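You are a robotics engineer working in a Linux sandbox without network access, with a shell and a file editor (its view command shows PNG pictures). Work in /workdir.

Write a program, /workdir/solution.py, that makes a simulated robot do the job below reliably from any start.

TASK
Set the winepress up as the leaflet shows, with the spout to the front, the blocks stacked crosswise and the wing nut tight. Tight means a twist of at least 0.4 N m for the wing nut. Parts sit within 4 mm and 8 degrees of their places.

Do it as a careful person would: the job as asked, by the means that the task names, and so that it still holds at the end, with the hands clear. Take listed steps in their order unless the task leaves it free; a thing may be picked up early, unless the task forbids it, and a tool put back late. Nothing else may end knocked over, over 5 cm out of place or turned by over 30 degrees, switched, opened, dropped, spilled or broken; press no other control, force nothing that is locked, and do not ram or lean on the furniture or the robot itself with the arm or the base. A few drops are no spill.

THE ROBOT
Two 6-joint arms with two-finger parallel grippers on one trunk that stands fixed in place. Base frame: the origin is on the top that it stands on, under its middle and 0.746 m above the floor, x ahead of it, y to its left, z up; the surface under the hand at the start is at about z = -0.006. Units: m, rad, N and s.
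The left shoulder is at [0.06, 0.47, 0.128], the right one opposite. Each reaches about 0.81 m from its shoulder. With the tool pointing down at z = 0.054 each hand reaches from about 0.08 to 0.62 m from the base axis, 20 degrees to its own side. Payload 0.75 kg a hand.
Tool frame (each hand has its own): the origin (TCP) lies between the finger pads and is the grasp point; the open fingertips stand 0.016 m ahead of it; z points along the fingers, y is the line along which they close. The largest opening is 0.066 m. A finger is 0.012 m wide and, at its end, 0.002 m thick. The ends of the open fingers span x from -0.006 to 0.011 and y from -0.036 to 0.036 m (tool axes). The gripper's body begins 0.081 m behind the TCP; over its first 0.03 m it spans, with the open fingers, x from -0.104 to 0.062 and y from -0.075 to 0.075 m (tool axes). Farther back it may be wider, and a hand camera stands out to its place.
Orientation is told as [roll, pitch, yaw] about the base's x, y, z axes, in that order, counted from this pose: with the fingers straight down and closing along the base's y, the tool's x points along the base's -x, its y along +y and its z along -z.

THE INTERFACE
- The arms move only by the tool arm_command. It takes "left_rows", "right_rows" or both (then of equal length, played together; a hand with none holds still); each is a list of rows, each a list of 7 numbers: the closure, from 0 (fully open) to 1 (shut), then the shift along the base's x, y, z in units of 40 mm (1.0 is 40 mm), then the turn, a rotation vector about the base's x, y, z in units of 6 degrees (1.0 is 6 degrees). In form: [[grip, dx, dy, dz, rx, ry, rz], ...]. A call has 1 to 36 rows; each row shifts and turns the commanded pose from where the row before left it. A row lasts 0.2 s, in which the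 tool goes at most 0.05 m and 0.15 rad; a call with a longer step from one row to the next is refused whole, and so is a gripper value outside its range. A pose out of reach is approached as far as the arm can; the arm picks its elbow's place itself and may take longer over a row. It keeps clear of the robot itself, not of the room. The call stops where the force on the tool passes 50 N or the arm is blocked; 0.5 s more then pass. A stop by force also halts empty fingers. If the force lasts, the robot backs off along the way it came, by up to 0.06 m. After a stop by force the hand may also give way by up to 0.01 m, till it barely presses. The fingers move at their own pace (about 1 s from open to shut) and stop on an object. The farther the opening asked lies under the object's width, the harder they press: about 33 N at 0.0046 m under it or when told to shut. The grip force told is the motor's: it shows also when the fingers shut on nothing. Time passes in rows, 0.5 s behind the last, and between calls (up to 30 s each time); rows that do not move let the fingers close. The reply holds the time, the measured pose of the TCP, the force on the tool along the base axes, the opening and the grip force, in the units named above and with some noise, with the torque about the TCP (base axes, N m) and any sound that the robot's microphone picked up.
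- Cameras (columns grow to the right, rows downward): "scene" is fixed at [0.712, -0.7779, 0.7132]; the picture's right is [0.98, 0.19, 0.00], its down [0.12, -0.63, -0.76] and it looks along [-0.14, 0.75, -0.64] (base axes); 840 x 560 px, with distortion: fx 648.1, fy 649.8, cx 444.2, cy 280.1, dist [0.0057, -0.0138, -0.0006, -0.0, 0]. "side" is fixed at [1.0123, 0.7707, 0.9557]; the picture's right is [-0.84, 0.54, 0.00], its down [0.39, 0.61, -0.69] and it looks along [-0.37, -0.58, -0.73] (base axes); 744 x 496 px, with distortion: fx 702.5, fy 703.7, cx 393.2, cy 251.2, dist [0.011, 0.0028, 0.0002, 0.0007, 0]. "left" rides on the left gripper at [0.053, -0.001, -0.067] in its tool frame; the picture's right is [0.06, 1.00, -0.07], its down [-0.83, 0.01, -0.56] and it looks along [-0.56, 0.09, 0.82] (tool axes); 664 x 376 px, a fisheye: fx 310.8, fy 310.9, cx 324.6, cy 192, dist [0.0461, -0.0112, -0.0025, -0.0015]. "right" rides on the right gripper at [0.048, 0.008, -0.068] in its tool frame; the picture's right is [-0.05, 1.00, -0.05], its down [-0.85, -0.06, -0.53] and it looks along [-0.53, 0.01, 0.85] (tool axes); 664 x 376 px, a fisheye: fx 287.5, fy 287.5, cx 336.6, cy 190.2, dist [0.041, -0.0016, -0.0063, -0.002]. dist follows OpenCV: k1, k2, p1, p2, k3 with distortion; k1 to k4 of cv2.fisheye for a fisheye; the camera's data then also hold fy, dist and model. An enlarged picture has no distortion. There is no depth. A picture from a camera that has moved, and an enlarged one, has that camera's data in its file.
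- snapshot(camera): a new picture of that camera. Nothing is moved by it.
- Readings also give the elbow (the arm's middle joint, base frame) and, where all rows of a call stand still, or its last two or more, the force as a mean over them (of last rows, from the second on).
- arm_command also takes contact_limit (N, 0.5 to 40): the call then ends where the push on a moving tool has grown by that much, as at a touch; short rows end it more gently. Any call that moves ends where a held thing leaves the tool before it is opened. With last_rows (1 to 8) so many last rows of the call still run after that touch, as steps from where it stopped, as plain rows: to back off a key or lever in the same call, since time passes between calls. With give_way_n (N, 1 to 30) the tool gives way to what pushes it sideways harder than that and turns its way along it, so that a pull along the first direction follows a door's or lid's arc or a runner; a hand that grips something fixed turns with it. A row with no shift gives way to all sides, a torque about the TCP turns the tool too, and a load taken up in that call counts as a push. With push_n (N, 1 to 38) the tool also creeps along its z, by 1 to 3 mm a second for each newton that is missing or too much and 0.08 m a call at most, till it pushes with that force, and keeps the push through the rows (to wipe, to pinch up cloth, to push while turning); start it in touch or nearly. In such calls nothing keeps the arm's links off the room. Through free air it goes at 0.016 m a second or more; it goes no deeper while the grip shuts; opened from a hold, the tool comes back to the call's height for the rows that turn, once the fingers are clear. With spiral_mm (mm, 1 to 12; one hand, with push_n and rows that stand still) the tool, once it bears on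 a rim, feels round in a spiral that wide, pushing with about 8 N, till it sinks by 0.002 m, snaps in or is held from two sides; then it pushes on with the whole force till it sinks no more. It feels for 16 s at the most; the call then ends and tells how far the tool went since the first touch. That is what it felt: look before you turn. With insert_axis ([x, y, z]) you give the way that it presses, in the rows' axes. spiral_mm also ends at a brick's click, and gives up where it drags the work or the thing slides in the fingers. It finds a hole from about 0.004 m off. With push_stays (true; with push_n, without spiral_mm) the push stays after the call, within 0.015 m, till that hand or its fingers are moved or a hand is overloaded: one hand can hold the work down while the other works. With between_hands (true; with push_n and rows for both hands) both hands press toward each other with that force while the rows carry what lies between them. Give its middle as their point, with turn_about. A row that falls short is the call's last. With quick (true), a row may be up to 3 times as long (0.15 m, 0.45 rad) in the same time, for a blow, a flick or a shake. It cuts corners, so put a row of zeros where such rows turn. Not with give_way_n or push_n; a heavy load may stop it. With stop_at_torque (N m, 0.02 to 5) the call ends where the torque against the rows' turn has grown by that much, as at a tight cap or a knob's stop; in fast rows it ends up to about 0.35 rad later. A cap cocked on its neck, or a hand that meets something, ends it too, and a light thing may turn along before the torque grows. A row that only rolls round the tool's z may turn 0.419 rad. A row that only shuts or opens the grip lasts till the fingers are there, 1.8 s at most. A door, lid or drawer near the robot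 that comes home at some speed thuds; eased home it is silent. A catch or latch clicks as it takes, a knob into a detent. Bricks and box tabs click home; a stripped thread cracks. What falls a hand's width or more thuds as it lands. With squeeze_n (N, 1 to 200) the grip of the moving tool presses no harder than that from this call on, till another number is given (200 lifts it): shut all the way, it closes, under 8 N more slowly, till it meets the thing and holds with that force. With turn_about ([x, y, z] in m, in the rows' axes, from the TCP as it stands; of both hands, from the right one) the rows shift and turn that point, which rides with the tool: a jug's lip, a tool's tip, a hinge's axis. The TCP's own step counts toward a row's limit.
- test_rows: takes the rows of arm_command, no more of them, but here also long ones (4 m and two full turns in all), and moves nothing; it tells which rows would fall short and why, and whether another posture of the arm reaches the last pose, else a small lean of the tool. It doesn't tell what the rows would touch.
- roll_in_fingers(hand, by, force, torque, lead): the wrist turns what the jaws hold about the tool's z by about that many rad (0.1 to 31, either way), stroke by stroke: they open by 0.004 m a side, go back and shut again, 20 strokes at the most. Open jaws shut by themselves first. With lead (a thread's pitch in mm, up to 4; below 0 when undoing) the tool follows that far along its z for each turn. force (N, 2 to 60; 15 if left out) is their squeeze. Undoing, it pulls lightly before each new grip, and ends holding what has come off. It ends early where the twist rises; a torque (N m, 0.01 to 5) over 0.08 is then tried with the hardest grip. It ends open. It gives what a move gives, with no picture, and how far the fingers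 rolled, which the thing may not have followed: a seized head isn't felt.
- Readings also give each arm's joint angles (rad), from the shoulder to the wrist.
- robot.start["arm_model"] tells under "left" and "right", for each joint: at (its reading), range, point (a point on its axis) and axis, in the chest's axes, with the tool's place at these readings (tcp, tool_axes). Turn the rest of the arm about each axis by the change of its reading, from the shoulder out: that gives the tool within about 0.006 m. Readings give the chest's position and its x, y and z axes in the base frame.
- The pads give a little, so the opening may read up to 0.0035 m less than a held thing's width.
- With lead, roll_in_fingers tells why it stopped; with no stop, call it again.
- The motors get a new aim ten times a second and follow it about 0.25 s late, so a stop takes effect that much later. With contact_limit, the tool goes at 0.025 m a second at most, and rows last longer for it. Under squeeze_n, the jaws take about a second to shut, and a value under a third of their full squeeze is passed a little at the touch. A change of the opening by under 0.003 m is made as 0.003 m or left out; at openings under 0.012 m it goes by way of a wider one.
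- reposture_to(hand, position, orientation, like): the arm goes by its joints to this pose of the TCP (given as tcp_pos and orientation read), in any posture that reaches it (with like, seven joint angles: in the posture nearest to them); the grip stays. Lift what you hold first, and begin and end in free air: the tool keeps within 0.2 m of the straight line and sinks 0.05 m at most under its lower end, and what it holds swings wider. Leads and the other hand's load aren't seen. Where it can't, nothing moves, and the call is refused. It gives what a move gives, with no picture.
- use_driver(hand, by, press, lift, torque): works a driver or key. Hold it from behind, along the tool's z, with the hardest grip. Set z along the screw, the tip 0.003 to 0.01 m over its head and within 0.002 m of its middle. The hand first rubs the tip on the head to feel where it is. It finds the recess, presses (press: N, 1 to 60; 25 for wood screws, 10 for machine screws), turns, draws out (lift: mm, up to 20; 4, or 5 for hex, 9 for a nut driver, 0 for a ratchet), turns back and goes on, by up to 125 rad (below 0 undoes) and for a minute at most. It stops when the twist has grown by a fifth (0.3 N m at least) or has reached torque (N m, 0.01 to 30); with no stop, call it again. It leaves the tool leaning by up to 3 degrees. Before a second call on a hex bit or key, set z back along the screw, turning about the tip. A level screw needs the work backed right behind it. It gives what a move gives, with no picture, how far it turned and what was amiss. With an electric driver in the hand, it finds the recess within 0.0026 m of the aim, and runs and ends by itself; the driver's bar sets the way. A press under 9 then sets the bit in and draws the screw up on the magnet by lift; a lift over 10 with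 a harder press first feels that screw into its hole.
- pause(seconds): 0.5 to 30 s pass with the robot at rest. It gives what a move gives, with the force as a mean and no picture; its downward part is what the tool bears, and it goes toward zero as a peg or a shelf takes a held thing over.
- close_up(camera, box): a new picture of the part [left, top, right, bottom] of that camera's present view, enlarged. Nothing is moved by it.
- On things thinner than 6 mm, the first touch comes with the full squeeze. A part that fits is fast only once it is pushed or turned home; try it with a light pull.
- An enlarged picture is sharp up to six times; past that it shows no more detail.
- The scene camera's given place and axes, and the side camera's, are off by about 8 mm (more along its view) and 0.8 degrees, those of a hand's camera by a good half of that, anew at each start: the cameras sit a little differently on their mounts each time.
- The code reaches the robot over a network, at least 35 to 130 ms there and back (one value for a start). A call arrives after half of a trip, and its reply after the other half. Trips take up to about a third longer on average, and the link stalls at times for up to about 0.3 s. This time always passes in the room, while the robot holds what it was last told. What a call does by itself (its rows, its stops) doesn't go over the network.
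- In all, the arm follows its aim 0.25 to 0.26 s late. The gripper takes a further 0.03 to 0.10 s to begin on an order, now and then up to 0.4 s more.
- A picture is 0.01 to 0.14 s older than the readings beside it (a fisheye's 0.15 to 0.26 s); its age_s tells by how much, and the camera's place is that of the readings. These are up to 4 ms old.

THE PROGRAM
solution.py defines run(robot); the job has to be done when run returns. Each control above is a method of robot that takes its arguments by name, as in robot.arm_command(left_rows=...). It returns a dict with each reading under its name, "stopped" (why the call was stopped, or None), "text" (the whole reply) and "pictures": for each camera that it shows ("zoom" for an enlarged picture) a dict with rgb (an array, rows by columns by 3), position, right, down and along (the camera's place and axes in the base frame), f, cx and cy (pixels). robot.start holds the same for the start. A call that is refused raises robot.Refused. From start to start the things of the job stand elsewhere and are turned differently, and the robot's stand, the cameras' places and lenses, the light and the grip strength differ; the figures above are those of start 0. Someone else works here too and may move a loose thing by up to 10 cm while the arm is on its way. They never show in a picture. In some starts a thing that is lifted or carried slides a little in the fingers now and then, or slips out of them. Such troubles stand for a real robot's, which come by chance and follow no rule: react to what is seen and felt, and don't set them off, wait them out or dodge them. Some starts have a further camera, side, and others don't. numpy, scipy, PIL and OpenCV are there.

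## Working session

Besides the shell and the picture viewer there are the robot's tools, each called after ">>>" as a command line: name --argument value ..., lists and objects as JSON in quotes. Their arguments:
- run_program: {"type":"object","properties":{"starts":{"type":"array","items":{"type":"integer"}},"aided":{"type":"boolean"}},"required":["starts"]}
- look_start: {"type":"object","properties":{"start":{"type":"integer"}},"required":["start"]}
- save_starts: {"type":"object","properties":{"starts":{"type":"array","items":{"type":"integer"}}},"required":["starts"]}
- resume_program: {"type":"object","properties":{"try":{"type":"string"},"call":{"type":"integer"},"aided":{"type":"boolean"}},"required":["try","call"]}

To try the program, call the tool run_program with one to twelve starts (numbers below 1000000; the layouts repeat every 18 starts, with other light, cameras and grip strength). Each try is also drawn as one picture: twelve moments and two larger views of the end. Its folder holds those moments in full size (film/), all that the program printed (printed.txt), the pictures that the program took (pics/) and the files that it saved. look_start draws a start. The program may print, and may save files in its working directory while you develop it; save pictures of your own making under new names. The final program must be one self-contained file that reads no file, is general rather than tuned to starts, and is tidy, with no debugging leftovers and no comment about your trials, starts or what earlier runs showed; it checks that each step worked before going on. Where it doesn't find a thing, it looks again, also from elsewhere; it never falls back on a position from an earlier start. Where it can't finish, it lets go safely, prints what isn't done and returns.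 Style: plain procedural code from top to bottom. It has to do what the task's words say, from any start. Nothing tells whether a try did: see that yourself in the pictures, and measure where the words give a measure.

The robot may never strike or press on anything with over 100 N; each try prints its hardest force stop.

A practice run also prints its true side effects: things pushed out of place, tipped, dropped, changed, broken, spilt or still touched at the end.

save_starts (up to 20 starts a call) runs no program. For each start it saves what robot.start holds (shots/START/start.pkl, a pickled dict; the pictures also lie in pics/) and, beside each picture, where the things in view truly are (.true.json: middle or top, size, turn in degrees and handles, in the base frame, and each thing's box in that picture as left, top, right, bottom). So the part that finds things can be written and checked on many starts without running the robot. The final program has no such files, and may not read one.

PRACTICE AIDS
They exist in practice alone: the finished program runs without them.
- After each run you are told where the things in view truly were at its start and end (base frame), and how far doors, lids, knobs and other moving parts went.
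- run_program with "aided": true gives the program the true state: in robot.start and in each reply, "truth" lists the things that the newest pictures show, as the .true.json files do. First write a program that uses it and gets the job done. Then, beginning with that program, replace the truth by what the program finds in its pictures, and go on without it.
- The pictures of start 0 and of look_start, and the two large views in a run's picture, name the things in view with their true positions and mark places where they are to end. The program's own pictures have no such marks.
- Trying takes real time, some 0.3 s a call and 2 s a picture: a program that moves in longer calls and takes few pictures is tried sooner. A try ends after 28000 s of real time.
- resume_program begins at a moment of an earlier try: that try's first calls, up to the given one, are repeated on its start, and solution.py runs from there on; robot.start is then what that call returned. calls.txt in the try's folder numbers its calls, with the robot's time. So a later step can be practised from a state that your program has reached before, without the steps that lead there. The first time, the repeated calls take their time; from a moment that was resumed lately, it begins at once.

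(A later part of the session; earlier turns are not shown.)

```bash
cd /workdir && cat src/g_skills.py
```

```text
# ---------------------------------------------------------------- watching

JUMP = np.array([0.007] * 3 + [0.1] * 3)
FAR_JUMP = np.array([0.04] * 3 + [0.2] * 3)
FLAT = np.array([1, 1, 0, 0, 0, 1])
POOR_MATCH = 0.22


def learn(view):
    """Fits the fingers with what they hold and the things that lie about. Gives how well each one matches.

    The stand answers for all that is on it.
    """
    groups, matches = [fingers(hand) + known([held(hand)]) for hand in sorted(HANDS, key=lambda hand: hand != view["camera"])], {}
    groups.insert(int(view["camera"] in HANDS), [name for name in known(THINGS[2:]) if not carrier(name)])
    for group in filter(None, groups):
        matches.update(fit(view, group))
    if matches.keys() & stack():
        matches["stand"] = max(matches.get(name, 0) for name in stack())
    state["matches"].update(matches)
    return matches


def views_of(name, hand, *further, radius=0.12):
    """The whole view of a hand's camera, and enlarged views of a thing from further cameras."""
    return [picture(hand), *filter(None, [picture(camera, middle_of(name), radius) for camera in further])]


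def jumped(name, views, jump):
    """Where a thing is if it has jumped, as from a slip or a push, and matches clearly better there. The stand takes its load along."""
    names, calm, scores = stack() if name == "stand" else [name], saved(), []
    shown = sorted(((visible_edges(view, names)[2].sum(), view) for view in views), key=lambda pair: -pair[0])
    for spread in (0 * jump, jump * (FLAT if name == "stand" else 1)):
        loosen(names, spread, middle_of(name))
        matches = [np.mean(list(fit(view, names).values()) or 0) for _, view in shown]
        scores.append(np.average([*matches, 0], weights=[*(weight for weight, _ in shown), 10]))
        found = {part: state["belief"][part] for part in names}
        state.update(calm)
    return found if scores[1] > max(scores[0] + 0.06, GOOD_MATCH) else {}


def follow(suspects, views, jump=JUMP):
    """Learns from pictures in which these things may have jumped. Gives the best match of each one that should show."""
    before, matches = saved(), [learn(view) for view in views]
    jumps = list(filter(None, [jumped(name, views, jump) for name in suspects]))
    if jumps:
        state.update(before)
        for found in jumps:
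            state["belief"].update(found)
            loosen(list(found), JUMP / 3 * (FLAT if "stand" in found else 1))
        matches = [learn(view) for view in views]
    return {name: max(match.get(name, 0) for match in matches) for name in set().union(*matches)}


def sees(name, hand, *further, jump=JUMP):
    """Whether any of these cameras shows a thing about where it is believed."""
    return follow([name], views_of(name, hand, *further, radius=0.1 + 3 * jump[0]), jump).get(name, 0) >= GOOD_MATCH


def check_turn(name, views):
    """Sets the belief right if a round thing is turned otherwise than it says."""
    pose = best_turned(name, place(name), views)
    if norm(difference(pose, place(name))) > 0.01:
        state["belief"][name] = pose
        loosen([name], [0.001, 0.001, 0, 0, 0, 0.1])
        follow([name], views)


def forget(names):
    for name in names:
        del state["belief"][name], state["matches"][name]
    raise Trouble(f"the {kind(names[0])} is not where it was")


def check_places(hand):
    """Looks again at whatever matched poorly of late. A part that is gone is forgotten, and the press is sought nearby."""
    for name in known(THINGS[2:]):
        doubted = state["matches"].get(name, 1) < POOR_MATCH and not carrier(name) and name not in state["seats"]
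        if doubted and not sees(name, hand, "scene"):
            if name == "stand":
                sees(name, other(hand), "scene", hand, jump=FAR_JUMP)
                raise Trouble("the stand is not where it was")
            forget([name])


def find_again(name, hand):
    """Makes sure from nearby that a thing and its neighbours still are where they were."""
    loosen([name], 0.001 * SLID)
    if not sees(name, hand):
        state["matches"][name] = 0
    check_places(hand)


def stand_by(hand, busy_poses, swing=0.0):
    """Parks a hand where its camera watches the stand, out of the way of these poses of the other hand."""
    centre, busy = place("stand")[:3, 3], joints_for(other(hand), np.array(busy_poses))
    azimuth = bearing(hand, centre) - swing * np.sign(SHOULDER[hand][1])
    for distance, tilt in ((0.22, 32), (0.28, 35), (0.34, 35), (0.40, 20)):
        pose = frame(centre + 0.29 * Z) @ about(Z, azimuth) @ frame(-distance * X) @ pointing(0, tilt * DEG)
        if np.isfinite(strain(joints_for(hand, pose), 0)) and arms_apart(other(hand), busy, joints_for(hand, pose)) > 0.07:
            break
    open_to(hand, FULL_OPENING)
    if norm(difference(pose, tool(hand))) > 0.04:
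        travel(hand, pose)
        learn(picture(hand))


# ---------------------------------------------------------------- handling a part

def holds(hand, name):
    gap = reading(hand, "finger_gap")
    return gap > 0.0008 and any(abs(gap + 0.0015 - width * scale()) < 0.004 for width in WIDTHS[kind(name)])


def check_hold(hand, *cameras):
    """Makes sure that the part is still in the fingers, and looks how it sits there."""
    name = held(hand)
    if not holds(hand, name):
        raise Trouble(f"the {kind(name)} has slipped out of the fingers")
    loosen([name], [0.0007] * 3 + [0.02] * 3, apply(tool(hand), PAD))
    if not sees(name, hand, *cameras):
        loosen([name], [0.003] * 3 + [0.1] * 3, apply(tool(hand), PAD))
        if not sees(name, hand, other(hand), "scene"):
            raise Trouble(f"the {kind(name)} does not show in the fingers")


def grasp(name, hand, grip):
    """Looks at a thing from nearby and shuts the fingers on it."""
    start = backed_off(place(name) @ grip)
    roomy = least_room(hand, joints_for(hand, start)[None], FULL_OPENING, obstacles())[0] > 0.012
    open_to(hand, FULL_OPENING if roomy else opening_for(name))
    travel(hand, start)
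    find_again(name, hand)
    open_to(hand, opening_for(name))
    settle(hand, raised(place(name) @ grip, 0.016) @ frame(-0.01 * Z), 0.002, 0.004)
    settle(hand, place(name) @ grip, 0.0015)
    open_to(hand, 0)
    if not holds(hand, name):
        raise Trouble(f"the fingers did not close on the {kind(name)}")


def back_off(hand):
    """Draws the fingers away, as far as the arm's reach allows."""
    poses = nudged(tool(hand), np.array([[1], [0.7], [0.4]]) * difference(backed_off(tool(hand)), tool(hand)))
    glide(hand, poses[np.isfinite(strain(joints_for(hand, poses), spare=0)).argmax()])


def release(hand, name):
    """Takes the strain off the arm, opens the fingers just enough and draws them away."""
    drive(hand, [read_joints(hand)])
    open_to(hand, opening_for(name))
    back_off(hand)


def pick(name, hand, grip):
    """Takes a part with this grip, from where it lies or from the other hand."""
    giver = carrier(name)
    grasp(name, hand, grip)
    hand_over(name, hand)
    loosen([name], [0.0015] * 3 + [0.03, 0.03, 0.08], apply(tool(hand), PAD))
    if giver:
        release(giver, name)
    else:
        glide(hand, raised(tool(hand), 0.025), 0.006)
        weigh(hand)
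    check_hold(hand)


def let_go(hand):
    name = held(hand)
    hand_over(name, None)
    release(hand, name)
    loosen([name], [0.0015] * 3 + [0.04] * 3)


def carry(hand, pose):
    """Brings the held part to a pose. One that is on the spindle is drawn straight off it first."""
    rise = hover_height(held(hand), inverse(place("stand")) @ place(held(hand)))
    if norm(difference(place(held(hand)), place("stand"))[:2]) < 0.008 and rise > 0:
        glide(hand, raised(tool(hand), rise), 0.006)
    travel(hand, holding(hand, pose))


def put_down(hand, pose):
    name = held(hand)
    carry(hand, raised(pose, 0.02))
    check_hold(hand, "scene")
    settle(hand, holding(hand, raised(pose, 0.006)), 0.003, 0.002)
    glide(hand, holding(hand, raised(pose, -0.001)), 0.003)
    let_go(hand)
    rest_on(name, "board", 0)
    sees(name, hand, "scene")


def hold_out(hand, pose):
    carry(hand, pose)
    settle(hand, holding(hand, pose), 0.004, 0.006)
    check_hold(hand, other(hand))


def on_stand(goal, height=0.0):
    """A goal in the base frame."""
    return raised(place("stand") @ goal, height)


def line_up(hand, goal, height):
    """Brings the held part over its goal, looking and correcting in turn."""
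    for _ in range(4):
        settle(hand, holding(hand, on_stand(goal, height)))
        check_hold(hand, other(hand), "scene")
        check_places(other(hand))
        miss = difference(on_stand(goal, height), place(held(hand)))
        if norm(miss[:2]) < 0.0013 and norm(miss[3:]) < 0.03:
            return


def sinks(hand, goal, height):
    """Lowers the held part to a height over its goal, circling a little if it catches. Tells whether it got there."""
    name, target = held(hand), holding(hand, on_stand(goal, height))
    glide(hand, target, 0.005)
    for radius in (0.002, 0.0035, None):
        if place(name)[2, 3] < on_stand(goal, height)[2, 3] + 0.005:
            check_hold(hand, other(hand))
            return True
        if radius:
            drive(hand, joints_for(hand, frame([*swept((radius, 0), np.linspace(0, 2 * np.pi, 9)), 0 * Z]) @ target))
    return False


def put_on(hand, goal):
    """Sets the held part on the press. One that is over its place already is not lifted any higher."""
    name = held(hand)
    hover, offset = hover_height(name, goal), difference(place(name), on_stand(goal))
    if norm(offset[:2]) < 0.008 and offset[2] < hover - 0.007:
        hover = max(offset[2], 0.024)
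    else:
        beside = {"moon": frame(0.012 * X), "block": frame(0.008 * unit(-inverse(goal)[:3, 3] * Y))}.get(kind(name), frame())
        travel(hand, eased(hand, holding(hand, on_stand(goal @ beside, hover + 0.018))))
    loosen(stack(), 0.0007 * SLID)
    check_hold(hand, other(hand), "scene")
    check_places(other(hand))
    if kind(name) == "moon":
        stages = [(goal @ frame(-0.001 * X), hover), (goal @ frame(-0.0007 * X), 0.01), (goal, 0.002)]
    elif kind(name) == "block":
        stages = [(goal, 0.008), (goal, 0.002)]
    else:
        stages = [(goal, hover)] + [(goal, height) for height in np.linspace(hover - 0.02, 0.003, int(hover / 0.045) + 1)]
    for _ in range(3):
        line_up(hand, *stages[0])
        if all(sinks(hand, *stage) for stage in stages[1:]):
            break
        glide(hand, holding(hand, on_stand(*stages[0])), 0.006)
    else:
        raise Trouble(f"the {kind(name)} does not go down to its place")
    if kind(name) != "nut":
        settle(hand, holding(hand, on_stand(*stages[-1])), 0.0011, 0.003)
    glide(hand, holding(hand, on_stand(goal, -0.001)), 0.003)
    for names in [stack()] + [[below] for below in stack()[1:]]:
        loosen(names, 0.0005 * SLID)
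    let_go(hand)
    state["placed"].append(name)


def sits(name, goal, distance, angle):
    """Whether a part is believed to be within this distance and angle of its goal."""
    centre = frame(skin(name).mean(0))
    miss = difference(place(name) @ centre, on_stand(goal) @ centre)
    leaning = np.arccos(min(place(name)[:3, 2] @ place("stand")[:3, 2], 1))
    return norm(miss[:3]) < distance and (leaning if kind(name) in ("plate", "nut") else norm(miss[3:])) < angle


def sits_well(name, goal):
    """Whether a part has room to spare within its bounds. Less is asked of one that the spindle centres or that was set anew."""
    distance = 0.0019 + 0.0004 * state["placed"].count(name) if name in LOOSE_FITS else 0.0035
    return sits(name, goal, min(distance, 0.0035), 5 * DEG)


def vacant(step):
    """The places of a step that are not taken yet."""
    seats = [seat for seated, seat in state["seats"].values() if seated == step]
    return [slot for slot in places(step) if not any(norm(difference(goal, seat)) < 0.015 for goal in slot for seat in seats)]


def from_spindle(name):
    return norm((middle_of(name) - place("stand")[:3, 3])[:2])


def move_on(name, goals):
    """Takes a part one leg further toward one of these goals. Gives the hand, and the goal once the part is there."""
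    cost, hand, grip, pose, goal = best_plan(name, goals)
    if cost > 4 and name == "nut" and not carrier(name) and from_spindle(name) > 0.07 and points_nut():
        return hand, None
    if hand is None:
        raise Trouble(f"no grip on the {kind(name)} leads to its place")
    state["tried"].append((hand, pose if held(hand) else place(name), grip))
    if not held(other(hand)):
        stand_by(other(hand), [raised(end @ grip, height) for end in (place(name), pose) for height in (0, 0.1, 0.2)])
    if held(hand) != name:
        pick(name, hand, grip)
        return hand, None
    if goal is not None and norm(goal[:2, 3]) < 0.07:
        put_on(hand, goal)
    elif pose[2, 3] > 0.1:
        hold_out(hand, pose)
    else:
        put_down(hand, pose)
    return hand, goal


def aside(name, centre):
    """Free poses on the board that are well away from this point."""
    poses = free_poses(name, obstacles(name))
    poses = poses[norm(poses[:, :3, 3] - centre) > 0.18]
    if len(poses) == 0:
        raise Trouble(f"there is no free spot for the {kind(name)}")
    return poses


def move_aside(name, centre):
    if all(move_on(name, inverse(place("stand")) @ aside(name, centre))[1] is None for _ in range(6)):
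        raise Trouble(f"the {kind(name)} does not get to a free spot")


def review(name, hand, step, goal):
    """Looks how a part has come to sit, and whether those beside and under it have stayed in their places."""
    near = [part for part, (seated, _) in state["seats"].items() if part in LOOSE_FITS and SEAT[step] - SEAT[seated] < 0.035]
    views = views_of(name, hand, other(hand), "scene")
    matches = follow([name, *near], views)
    if name in ("pan", "basket"):
        check_turn(name, views)
    if matches.get(name, 0) >= GOOD_MATCH and sits_well(name, goal):
        state["seats"][name], state["tried"] = (step, goal), []
    gone = [part for part in near if part in BLOCKS and matches.get(part, 1) < POOR_MATCH]
    for part in near:
        seated, seat = state["seats"][part]
        if part in gone or not (sits_well(part, seat) if seated == step else sits(part, seat, 0.0035, 7 * DEG)):
            del state["seats"][part]
    lowest = min([SEAT[open_step] for open_step in SEAT if vacant(open_step)], default=np.inf)
    state["seats"] = {part: seat for part, seat in state["seats"].items() if SEAT[seat[0]] <= lowest}
    if gone:
        forget(gone)


def advance(step):
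    """Does the next leg of a step. What is in a hand or lies loose on the press comes first, then what lies nearest to it."""
    what, names = "block" if step in ("lower", "upper") else step, [name for name in known(PARTS) if name not in stack()]
    begun = [name for name in names if carrier(name) or from_spindle(name) < 0.07]
    begun.sort(key=lambda name: (not carrier(name), -middle_of(name)[2]))
    name = next(iter(begun + sorted((name for name in names if kind(name) == what), key=from_spindle)), None)
    if name is None:
        raise Trouble(f"no {what} is to be found")
    goals = [goal for slot in vacant(step) for goal in slot if kind(name) == what and not overlaps(name, on_stand(goal), begun)]
    if not goals:
        return move_aside(name, place("stand")[:3, 3])
    hand, goal = move_on(name, goals)
    if goal is not None:
        review(name, hand, step, goal)


def fill(step):
    """Goes on until the places of this step, and of all before it, are taken."""
    for _ in range(30):
        if vacant(step):
            advance(next(earlier for earlier in SEAT if vacant(earlier)))
```

```bash
cd /workdir && cat tmp/src_bak3/h_nut.py | sed -n '60,260p'; cat dev/e9.py
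```

```text
        glide(hand, frame(shift) @ before, 0.005)
        state["belief"]["stand"] = nudged(place("stand"), difference(tool(hand), before) * FLAT)
        release(hand, "stand")
        loosen(["stand"], 0.004 * SLID)
        loosen(known(("board", "stand", *PARTS)), [0.003, 0.003, 0, 0, 0, 0.004])
        if not sees("stand", hand, other(hand), "scene"):
            raise Trouble("the stand is not where it was drawn to")


def cranking(stance, angles, height=0.0):
    """Tool poses that put the shut fingertips on the circle of the nut's wings, at these azimuths.

    A stance is the azimuth that the fingers point to, their tilt, and how much more they tilt on the far side.
    """
    (azimuth, tilt, more), angles = stance, np.array(angles)
    tips = place("nut")[:3, 3] + swept((0.035 * scale(), 0.026 * scale() + height), angles)
    return frame(tips) @ pointing(azimuth, tilt + more * np.cos(angles - azimuth)) @ frame(-FINGERTIP)


def crank_choices(hand, angles):
    """The cost, the hand and the stance for each way of leading the fingertips through these azimuths."""
    tree, choices = obstacles("nut"), []
    for tilt, more in ((25, 0), (33, 0), (41, 0), (48, 0), (46, 6), (50, 6), (53, 6), (56, 7), (59, 7)):
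        stance = bearing(hand, place("nut")[:3, 3]), tilt * DEG, more * DEG
        joints = joints_for(hand, cranking(stance, angles))
        if np.isfinite(strain(joints, 0.5)).all():
            choices.append(((strain(joints, 0.5) + 3 * crowding(hand, joints, 0, tree)).max() + (tilt + more) / 40, hand, stance))
    return choices


def ready_to_crank(hand, stance, angles):
    """Brings the shut fingertips over the first of these azimuths."""
    stand_by(other(hand), cranking(stance, angles))
    open_to(hand, FULL_OPENING)
    travel(hand, backed_off(cranking(stance, angles)[0]))
    find_again("nut", hand)
    open_to(hand, 0)


def crank(hand, stance, start, end):
    """Leads the fingertips round from one azimuth to another, and a little way back."""
    angles = np.linspace(start, end, int(abs(end - start) / (9 * DEG)) + 2)[1:]
    drive(hand, joints_for(hand, cranking(stance, [*angles, *(end + np.sign(start - end) * np.arange(5, 30, 5) * DEG)])))


def step_over(hand, stance, angle):
    """Lifts the fingertips over the wings and sets them down at this azimuth."""
    above = cranking(stance, [angle], 0.028)[0]
    corners = joints_for(hand, np.array([lifted(hand, tool(hand), above[2, 3] - tool(hand)[2, 3]), above]))
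    drive(hand, route(hand, [read_joints(hand), *corners], 0.012))
    settle(hand, cranking(stance, [angle])[0], 0.004, 0.003)


def points_nut():
    """Pushes the lying nut round until a wing points at the nearer shoulder. Tells whether there was a need and a way."""
    hand = min(HANDS, key=lambda hand: norm(place("nut")[:3, 3] - SHOULDER[hand]))
    near = bearing(hand, place("nut")[:3, 3]) + np.pi
    off = wrapped(heading(place("nut")) - near, np.pi)
    ways = []
    for turning in (off, off - np.sign(off) * np.pi):
        angles = near + np.sign(turning) * np.linspace(abs(turning) + 42 * DEG, WING_LEAD, 8)
        ways += [(cost + abs(turning), stance, angles, turning) for cost, _, stance in crank_choices(hand, angles) if cost < 6]
    if abs(off) < 25 * DEG or not ways:
        return False
    _, stance, angles, turning = min(ways, key=lambda way: way[0])
    ready_to_crank(hand, stance, angles)
    step_over(hand, stance, angles[0])
    crank(hand, stance, angles[0], angles[-1])
    glide(hand, backed_off(tool(hand)))
    state["belief"]["nut"] = best_turned("nut", place("nut"), views_of("nut", hand, "scene"))
    loosen(["nut"], [0.005, 0.005, 0, 0, 0, 0.2])
    find_again("nut", hand)
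    return True


def nut_gap():
    return (inverse(place("plate")) @ place("nut"))[2, 3] - 0.023 * scale()


def follow_nut(turned, *cameras):
    """Finds the nut's wings after it was turned clockwise by so much at the most. Gives how far it did turn."""
    before, turns = place("nut"), np.arange(max(turned - 150 * DEG, -6 * DEG), turned + 24 * DEG, 6 * DEG)
    poses = nudged(before, -turns[:, None] * [0, 0, PITCH, 0, 0, 1])
    for view in filter(None, (picture(camera, middle_of("nut"), 0.09) for camera in 2 * cameras)):
        best = np.argmax([agreement(view, "nut", pose, 0.002) for pose in poses])
        state["belief"]["nut"] = poses[best]
        loosen(["nut"], [0.0002, 0.0002, 0.0001, 0.004, 0.004, 0.1])
        loosen(stack(), [0.0007, 0.0007, 0, 0.002, 0.002, 0.01])
        if learn(view).get("nut", 0) >= GOOD_MATCH:
            return turns[best] + wrapped(heading(poses[best]) - heading(place("nut")))
    raise Trouble("the nut does not show on the spindle")


def screw_down():
    """Spins the nut down to the plate. The fingertips only push its wings outward, since pulling would hook them."""
    far = {hand: bearing(hand, place("nut")[:3, 3]) for hand in HANDS}
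    arc = np.linspace(250, 15, 8) * DEG
    choices = [choice for hand in HANDS for choice in crank_choices(hand, far[hand] + arc)]
    if not choices:
        raise Trouble("the nut is out of reach")
    _, hand, stance = min(choices, key=lambda choice: choice[0])
    ready_to_crank(hand, stance, far[hand] + arc)
    tip = -np.inf
    for _ in range(50):
        wing = far[hand] + 20 * DEG + (heading(place("nut")) - far[hand] - 20 * DEG) % np.pi
        if wing > tip:
            tip = wing + WING_LEAD + 28 * DEG
            step_over(hand, stance, tip)
        stroke = min(max((nut_gap() - 0.0004) / PITCH, 30 * DEG), wing - far[hand] + 5 * DEG)
        crank(hand, stance, tip, wing + WING_LEAD - stroke)
        tip = wing + WING_LEAD - stroke + 25 * DEG
        if follow_nut(stroke, other(hand), "scene") < 10 * DEG:
            break
    glide(hand, backed_off(tool(hand)))
    sees("nut", hand, other(hand), "scene")


def twist_on(hand, onward):
    """The clockwise torque that the hand gives beyond the joints' friction, while they turn this way."""
    backward, forward = torque_bounds(hand, read_joints(hand))
    return (motor_torques(hand) - np.where(onward > 0, forward, backward)) @ onward


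def twisting(turns):
    """The hand and the grip on the nut's hub for a stroke through these turns. It is the one in which friction hides the torque least."""
    azimuths, tilts = np.meshgrid(np.r_[-35:36:5, 145:216:5] * DEG, np.arange(0, 62, 3) * DEG)
    level, choices = frame(0.013 * scale() * Z) @ pointing(azimuths.ravel(), tilts.ravel()) @ frame(-PAD), []
    for hand in HANDS:
        joints = joints_for(hand, place("nut") @ turns[:, None] @ level)
        costs = strain(joints, 0.5).max(0) + 25 * np.nan_to_num(norm(np.abs(np.diff(joints, axis=0)).sum(0) * TORQUE_NOISE))
        choices.append((costs.min(), hand, level[costs.argmin()]))
    if np.isinf(min(choices)[0]):
        raise Trouble("the nut is out of reach")
    return min(choices)[1:]


def tighten():
    """Twists the nut by its hub until the whole press turns along, and checks the torque that this takes."""
    turns = about(Z, -5 * DEG * np.arange(9))
    for _ in range(8):
        hand, grip = twisting(turns)
        stand_by(other(hand), place("nut") @ turns @ grip)
        grasp("nut", hand, grip)
        pivot = frame(place("nut")[:3, 3])
        path, headings, twists = joints_for(hand, pivot @ turns @ inverse(pivot) @ tool(hand)), [heading(place("stand"))] * 3, []
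        for last, joints in zip(path, path[1:]):
            drive(hand, np.linspace(last, joints, 3)[1:])
            twists.append(twist_on(hand, (joints - last) / (5 * DEG)))
            loosen(stack(), [0.003, 0.003, 0, 0.003, 0.003, 0.05])
            learn(picture(other(hand)))
            headings.append(heading(place("stand")))
            along = wrapped(headings[-4] - headings[-1]) > 9 * DEG
            if along:
                break
        release(hand, "nut")
        follow_nut(5 * DEG * len(twists), other(hand), "scene")
        if along and np.median(twists[-3:]) > 1.25 * TIGHT:
            return
    raise Trouble("the nut does not take the torque that makes it tight")


def rel():
    picture('scene',middle_of('nut'),.15); T={t['name']:t for t in TRUTH[0]}; s,n=T['winepress stand'],T.get('wing nut',dict(yaw=0,centre=[0,0,0])); return (n['yaw']-s['yaw'])%360,n['centre'],s['yaw'],s['centre'][:2],s['tilt'],'bl('+stack_truth().split('bl(',1)[1]
def _run(robot):
    begin(robot); state['tried']=[]
    log('STEP drag',rel()); slide_under_wrist(); log('dragged',rel())
    h=min(HANDS,key=lambda h:reach_to(h,0)); p=eased(h,over_nut(h,0,.06)); stand_by(other(h),[p]); open_to(h,FULL_OPENING); travel(h,p); find_again('nut',h)
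    for _ in range(2): spin(h,-1); log('VERT undone',rel())
    wrap('drive',lambda r,h,p:len(p)==1 and log('  tq %.2f'%wrist_torque(h),mm(difference(tool(h)@frame(PAD),place('nut')))[:3]))
    for _ in range(6):
        s=spin(h); log('VERT spun',s,rel())
        if s: break
    roll=nut_roll(h,-160*DEG)+40*DEG
    drive(h,route(h,[read_joints(h),joints_for(h,eased(h,over_nut(h,roll,.05)))],.03)); settle(h,over_nut(h,roll,.027)); find_again('nut',h); roll+=20*DEG; settle(h,over_nut(h,roll,.027)); y0=rel()[2]; picture(h)
    for _ in range(25):
        roll+=5*DEG; drive(h,[joints_for(h,over_nut(h,roll,.027))]); t=wrist_torque(h); r=rel(); log('VERT %.0f %.2f'%(roll/DEG,t),r)
        if t>1 or abs(r[2]-y0)>8: break
    glide(h,over_nut(h,roll-20*DEG,.027)); glide(h,eased(h,over_nut(h,roll-20*DEG,.05))); log('VERT end',rel())
```

```bash
cd /workdir && cat src/b_shapes.py
```

```text
def half_moon():
    rim, notch = np.arccos(1.2 / 47.9), np.arccos(1.2 / 7.9)
    outline = np.r_[swept((47.9, 0), np.linspace(-rim, rim, 25)), swept((7.9, 0), np.linspace(notch, -notch, 7))]
    return shape(prism(outline[:, :2], 0.5, 9.9), box(18.3, 31.9, -32.5, 32.5, 9.9, 29.7))


def finger(side):
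    """A shut finger in the tool's axes. Only the edges of its tapered end are fitted."""
    sections = []
    for x0, x1, outer, z in ((-1.5, 8.3, 1.67, 16.15), (-17.7, 17, 21.4, -28), (-21, 21, 25, -36),
                             (-24, 31, 26.5, -41), (-26, 34, 26.5, -50), (-20, 26, 26.5, -58), (-18, 24, 26.5, -72)):
        inner = 0.102 * (16.15 - z)
        sections.append([(x0, side * inner, z), (x1, side * inner, z), (x1, side * outer, z), (x0, side * outer, z)])
    pieces = [loft(low, high) for low, high in zip(sections, sections[1:])]
    return shape(*[(edges[edges[:, 0, 2] > -26], faces) for edges, faces in pieces], size=(3, 3, 3))


LEGS = np.array([90, 210, 330])
LEG = [(50, 15.6), (83.5, 1.3), (96.4, 1.3), (96.4, 3.3), (89.2, 15.8), (56, 31.3)]
WING = [(14, 4.7), (42.3, 12.8), (44.4, 16.8), (44.4, 30.1), (40.5, 33.5), (29.9, 33.5), (14, 20.6)]
SHAPES = {
    "stand": shape(lathe([(0, 25), (59.3, 25), (59.3, 33.3), (5.8, 33.3), (5.8, 210), (3.5, 214.2), (0, 214.2)]),
                   *[fin(LEG, 17, degrees) for degrees in LEGS]),
    "pan": shape(lathe([(72.4, 4), (72.4, 1.8), (75.1, 1.8), (77.8, 23.9), (75.2, 23.9)], gap=0.122),
                 lathe([(6.8, 1.8), (73.4, 1.8), (73.4, 4), (11.9, 4), (11.9, 24), (9.7, 28.2), (6.8, 28.2)]),
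                 box(-11.6, -9.1, -103.5, -76, 1.8, 16), box(9.1, 11.6, -103.5, -76, 1.8, 16), box(-9.1, 9.1, -103.5, -74, 1.8, 4)),
    "basket": shape(lathe([(13.2, 0), (51.6, 0), (53.2, 74.9), (49.7, 74.9), (49.7, 57), (13.2, 57)]),
                    box(52, 74.7, -6.1, 6.1, 54.8, 73.2), box(-74.7, -52, -6.1, 6.1, 54.8, 73.2)),
    "moon": half_moon(),
    "block": shape(box(-43.6, 43.6, -9.7, 9.7, 0.4, 19.5)),
    "plate": shape(lathe([(6.7, 0), (39.8, 0), (39.8, 4.5), (37.9, 6.9), (14, 6.9), (14, 22.8), (6.7, 22.8)])),
    "nut": shape(lathe([(5.9, 0.5), (14.7, 0.5), (14.7, 22.2), (5.9, 22.2)]), fin(WING, 9.3, 0), fin(WING, 9.3, 180)),
    "board": shape(box(-405, 405, -154, 154, -11.5, 0), size=(1, 2, 3), grain=0.01),
    "leaflet": shape(fin([(-96.5, 3.5), (-95.3, 2.8), (54.3, 263.3), (53.1, 264)], 420.5, 90), size=(3, 3, 3), grain=0.005),
    "finger-": finger(-1),
    "finger+": finger(1),
}
MOONS = ("moon 1", "moon 2")
BLOCKS = ("block 1", "block 2", "block 3", "block 4")
LOOSE_FITS = MOONS + BLOCKS
PARTS = ("pan", "basket", *LOOSE_FITS, "plate", "nut")
THINGS = ("board", "leaflet", "stand", *PARTS)
MASS = {"pan": 0.14, "basket": 0.6, "moon": 0.04, "block": 0.02, "plate": 0.2, "nut": 0.1, "stand": 0.0}
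SPINDLE_TOP = 0.2145
BOARD_SIZE = np.array([0.81, 0.308])


def kind(name):
    return name.split()[0]


# ---------------------------------------------------------------- the arms

SHOULDER = {"left": np.array([0.06, 0.47, 0.128]), "right": np.array([0.06, -0.47, 0.128])}
UPPER_ARM, FOREARM, HAND_LENGTH = np.array([0.05955, 0, 0.3]), 0.3, 0.19974
FINGERS_DOWN = about(Y, np.pi)
JOINT_SIGNS = {"left": np.array([-1, 1, 1, -1, 1, -1]), "right": np.ones(6)}


def links(hand, joints):
    """Poses of the upper arm, the forearm and the tool."""
    q = np.moveaxis(joints, -1, 0)
    upper = frame(SHOULDER[hand]) @ about(Z, q[0]) @ about(Y, q[1])
    fore = upper @ frame(UPPER_ARM) @ about(Y, q[2] - np.pi / 2)
    wrist = fore @ frame(X * FOREARM) @ about(X, q[3]) @ about(Y, q[4]) @ about(X, q[5])
    return upper, fore, wrist @ frame(X * HAND_LENGTH) @ about(Y, np.pi / 2)


def posture(hand, pose):
    """Joint angles for a tool pose, elbow up; not a number where the pose is out of reach."""
    wrist = pose[..., :3, 3] - HAND_LENGTH * pose[..., :3, 2] - SHOULDER[hand]
    reach, upper = norm(wrist), norm(UPPER_ARM)
    reach = np.where((reach > 0.1) & (reach < upper + FOREARM), reach, np.nan)
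    rise = np.arcsin(wrist[..., 2] / reach)
    waist = np.arctan2(wrist[..., 1], wrist[..., 0])
    lean = np.arccos((upper ** 2 + reach ** 2 - FOREARM ** 2) / (2 * upper * reach))
    slope = np.arccos((FOREARM ** 2 + reach ** 2 - upper ** 2) / (2 * FOREARM * reach)) - rise
    shoulder = np.arctan2(UPPER_ARM[2], UPPER_ARM[0]) - rise - lean
    rest = about(Y, -slope) @ about(Z, -waist) @ pose @ about(Y, -np.pi / 2)
    return np.stack([waist, shoulder, np.pi / 2 + slope - shoulder, np.arctan2(rest[..., 1, 0], -rest[..., 2, 0]),
                     np.arccos(np.clip(rest[..., 0, 0], -1, 1)), np.arctan2(rest[..., 0, 1], rest[..., 0, 2])], -1)


def jacobian(hand, joints):
    tool = links(hand, joints)[2]
    return np.stack([difference(moved, tool) for moved in links(hand, joints + 1e-6 * np.eye(6))[2]], 1) / 1e-6


def pointing(azimuth, tilt):
    """The tool's turn with the fingers tilted from straight down toward an azimuth and closing level."""
    return about(Z, azimuth) @ about(Y, -np.asarray(tilt)) @ FINGERS_DOWN


def bearing(hand, place):
    return np.arctan2(place[1] - SHOULDER[hand][1], place[0] - SHOULDER[hand][0])


# ---------------------------------------------------------------- what is believed

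ENTRIES = (*THINGS, "scene", "side", "size", *[f"{what} {hand}" for hand in HANDS for what in ("camera", "joints", "base", "sway")])
SWAY = np.array([0.002] * 3 + [0.009] * 3)
SLID = np.array([1, 1, 0, 0, 0, 15])
state = {}


class Trouble(Exception):
    """A step that did not work out."""


def entry(name):
    return slice(6 * ENTRIES.index(name), 6 * ENTRIES.index(name) + 6)


def reading(hand, what):
    return np.array(state["reply"][f"{hand}_{what}"])


def read_pose(hand):
    return frame(reading(hand, "tcp_pos"), Rotation.from_euler("xyz", reading(hand, "orientation")).as_matrix()) @ FINGERS_DOWN


def read_joints(hand):
    """The joint readings, refined by the pose reading, which has more digits. They are kept with the reply."""
    if hand not in state["reply"]:
        coarse, fine = np.delete(reading(hand, "joint angles"), 2) * JOINT_SIGNS[hand], posture(hand, read_pose(hand))
        state["reply"][hand] = fine if np.abs(fine - coarse).max() < 0.02 else coarse
    return state["reply"][hand]


def camera_pose(picture):
    axes = np.array([picture["right"], picture["down"], picture["along"]]).T
    return frame(picture["position"], Rotation.from_matrix(axes).as_matrix())


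def begin(robot):
    count = 6 * len(ENTRIES)
    state.update(robot=robot, reply=robot.start, lenses=robot.start["pictures"], doubt=np.zeros((count, count)),
                 belief={}, holder={}, aim={}, seats={}, matches={}, placed=[], tried=[], closure=dict.fromkeys(HANDS, 0.0), mass=dict(MASS))
    assume("size", np.array([0.97, 1, 1, 1, 1, 1]), [0.03, 0.03, 0.03, 0, 0, 0])
    for camera, picture in state["lenses"].items():
        if camera in HANDS:
            mount = inverse(read_pose(camera)) @ camera_pose(picture)
            assume(f"camera {camera}", mount, [0.003, 0.003, 0.006] + [0.006] * 3, mount[:3, :3])
            assume(f"joints {camera}", np.zeros(6), [0.015, 0.015, 0.02, 0.04, 0.04, 0.04])
            assume(f"base {camera}", np.zeros(6), [0.006] * 3 + [0.003] * 3)
            assume(f"sway {camera}", np.zeros(6), SWAY)
        else:
            assume(camera, camera_pose(picture), [0.006, 0.006, 0.011] + [0.01] * 3, camera_pose(picture)[:3, :3])


def assume(name, value, spread, axes=np.eye(3)):
    """Starts an entry anew, unrelated to all others."""
    root = np.kron(np.eye(2), axes) * spread
    state["belief"][name] = value
    state["doubt"][entry(name)] = state["doubt"][:, entry(name)] = 0
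    state["doubt"][entry(name), entry(name)] = root @ root.T


def saved():
    """What it takes to come back to the present belief."""
    return {"belief": dict(state["belief"]), "doubt": state["doubt"].copy(), "reply": state["reply"]}


def scale():
    return state["belief"]["size"][0]


def factors(name):
    return state["belief"]["size"][SHAPES[kind(name)]["size"]]


def known(names=THINGS):
    return [name for name in names if name in state["belief"]]


def stack():
    """The stand and the parts that have been set on it."""
    return ["stand", *state["seats"]]


def held(hand):
    return next((name for name, holder in state["holder"].items() if holder == hand), None)


def tool(hand, joints=None):
    """Where the tool truly is, now or at the given joint readings."""
    belief = state["belief"]
    joints = read_joints(hand) if joints is None else joints
    return nudged(links(hand, joints + belief[f"joints {hand}"])[2], belief[f"base {hand}"] + belief[f"sway {hand}"])


def joints_for(hand, pose):
    """The joint readings at which the tool truly has this pose."""
    belief = state["belief"]
    return posture(hand, nudged(pose, -belief[f"base {hand}"] - belief[f"sway {hand}"])) - belief[f"joints {hand}"]


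def carrier(name):
    last_word = name.split()[-1]
    return last_word if last_word in HANDS else state["holder"].get(name)


def place(name):
    """The pose of a thing, a finger or a camera in the base frame."""
    hand = carrier(name)
    if name.startswith("finger"):
        return tool(hand) @ frame(Y * reading(hand, "finger_gap") / (2 if "+" in name else -2))
    return tool(hand) @ state["belief"][name] if hand else state["belief"][name]


def twist(pivot, axes=np.eye(3)):
    """Maps a shift and a turn about a pivot to the same motion told about the base's origin."""
    return np.block([[axes, np.cross(np.eye(3), pivot) @ axes], [np.zeros((3, 3)), axes]])


def influence(name):
    """How each of the filter's numbers moves a thing, a finger or a camera."""
    hand, result = carrier(name), np.zeros((6, len(state["doubt"])))
    parent = tool(hand) if hand else np.eye(4)
    if hand:
        result[:, entry(f"base {hand}")] = result[:, entry(f"sway {hand}")] = twist(parent[:3, 3])
        result[:, entry(f"joints {hand}")] = twist(parent[:3, 3]) @ jacobian(hand, read_joints(hand))
    if name in ENTRIES:
        result[:, entry(name)] = twist(place(name)[:3, 3], parent[:3, :3])
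    return result


def corrected(belief, change):
    return {name: nudged(value, change[entry(name)]) if value.ndim == 2 else value + change[entry(name)]
            for name, value in belief.items()}


def loosen(names, spread, pivot=None):
    """Allows that these things have moved together by about so much."""
    motion = twist(place(names[0])[:3, 3] if pivot is None else pivot) * spread
    root = np.zeros((len(state["doubt"]), 6))
    for name in names:
        root[entry(name)] = np.linalg.solve(influence(name)[:, entry(name)], motion)
    state["doubt"] = state["doubt"] + root @ root.T


def hand_over(name, hand):
    """From now on the thing moves with this hand, or with none."""
    pose, before = place(name), influence(name)
    state["holder"][name] = hand
    state["belief"][name] = inverse(tool(hand)) @ pose if hand else pose
    after, change = influence(name), np.eye(len(state["doubt"]))
    change[entry(name)] += np.linalg.solve(after[:, entry(name)], before - after)
    state["doubt"] = change @ state["doubt"] @ change.T


def rest_on(name, support, height, centred=1.0):
    """Tells the filter that a thing lies level so high above another's origin, and how near to its axis."""
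    pose = place(name)
    rows = (inverse(twist(pose[:3, 3])) @ (influence(name) - influence(support)))[:5]
    rows[2, entry("size").start] = -height
    noise = np.diag([centred, centred, 0.0005, 0.004, 0.004]) ** 2
    gain = state["doubt"] @ rows.T @ np.linalg.inv(rows @ state["doubt"] @ rows.T + noise)
    miss = difference(place(support) @ frame(Z * height * scale()), pose)[:5]
    miss[2] += miss[:2] @ place(support)[:2, 2]
    state["belief"] = corrected(state["belief"], gain @ miss)
    state["doubt"] = state["doubt"] - gain @ rows @ state["doubt"]


def note(reply):
    """Takes new readings. The part of an arm's error that goes with its posture fades as it moves."""
    before = {hand: read_joints(hand) for hand in HANDS}
    state["reply"] = reply
    for hand in HANDS:
        kept, sway = np.exp(-norm(read_joints(hand) - before[hand]) / 1.5), entry(f"sway {hand}")
        state["belief"][f"sway {hand}"] = state["belief"][f"sway {hand}"] * kept
        state["doubt"][sway] *= kept
        state["doubt"][:, sway] *= kept
        state["doubt"][sway, sway] += np.diag(SWAY ** 2) * (1 - kept ** 2)


# ---------------------------------------------------------------- the room that the arms take up

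def beads(*strings):
    """Rows of x, y, z and radius for strings of balls, each given in mm as (start, end, radius, count)."""
    return np.concatenate([np.linspace((*a, radius), (*b, radius), count) for a, b, radius, count in strings]) / 1000


UPPER_BEADS = beads(((0, 0, 0), (0, 0, 40), 62, 2), ((0, 0, 90), (0, 0, 240), 32, 7), ((5, 0, 285), (60, 0, 300), 55, 3))
FORE_BEADS = beads(((40, 0, 0), (60, 0, 0), 50, 2), ((100, 0, 0), (300, 0, 0), 33, 9))
HAND_BEADS = beads(((0, 0, -180), (0, 0, -150), 33, 2), ((-10, 0, -125), (-10, 0, -105), 28, 2), ((3, -62, -85), (3, 62, -85), 22, 9),
                   ((-52, 0, -121), (-60, 0, -121), 14, 2), ((-76, -10, -120), (-76, 10, -120), 16, 2),
                   ((-95, -10, -108), (-95, 10, -108), 16, 2))
FINGER_BEADS = beads(((-10, 14, -32), (10, 14, -32), 10, 3), ((-15, 16, -48), (22, 16, -48), 12, 4), ((-7, 16, -64), (14, 16, -64), 12, 2))


def body(hand, joints, opening):
    """Centres and radii of balls that fill an arm, all but its fingertips, for one posture or for many."""
    upper, fore, _ = links(hand, joints + state["belief"][f"joints {hand}"])
    one_finger = FINGER_BEADS + [0, opening / 2, 0, 0]
    camera = [*apply(state["belief"][f"camera {hand}"], Z * -0.011), 0.0105]
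    at_tool = np.vstack([HAND_BEADS, one_finger, one_finger * [1, -1, 1, 1], camera])
    groups = ((upper, UPPER_BEADS), (fore, FORE_BEADS), (tool(hand, joints), at_tool))
    return (np.concatenate([apply(pose, balls[:, :3]) for pose, balls in groups], -2),
            np.concatenate([balls[:, 3] for _, balls in groups]))


def fingers(hand):
    return [f"finger- {hand}", f"finger+ {hand}"]


def other(hand):
    return "left" if hand == "right" else "right"
```

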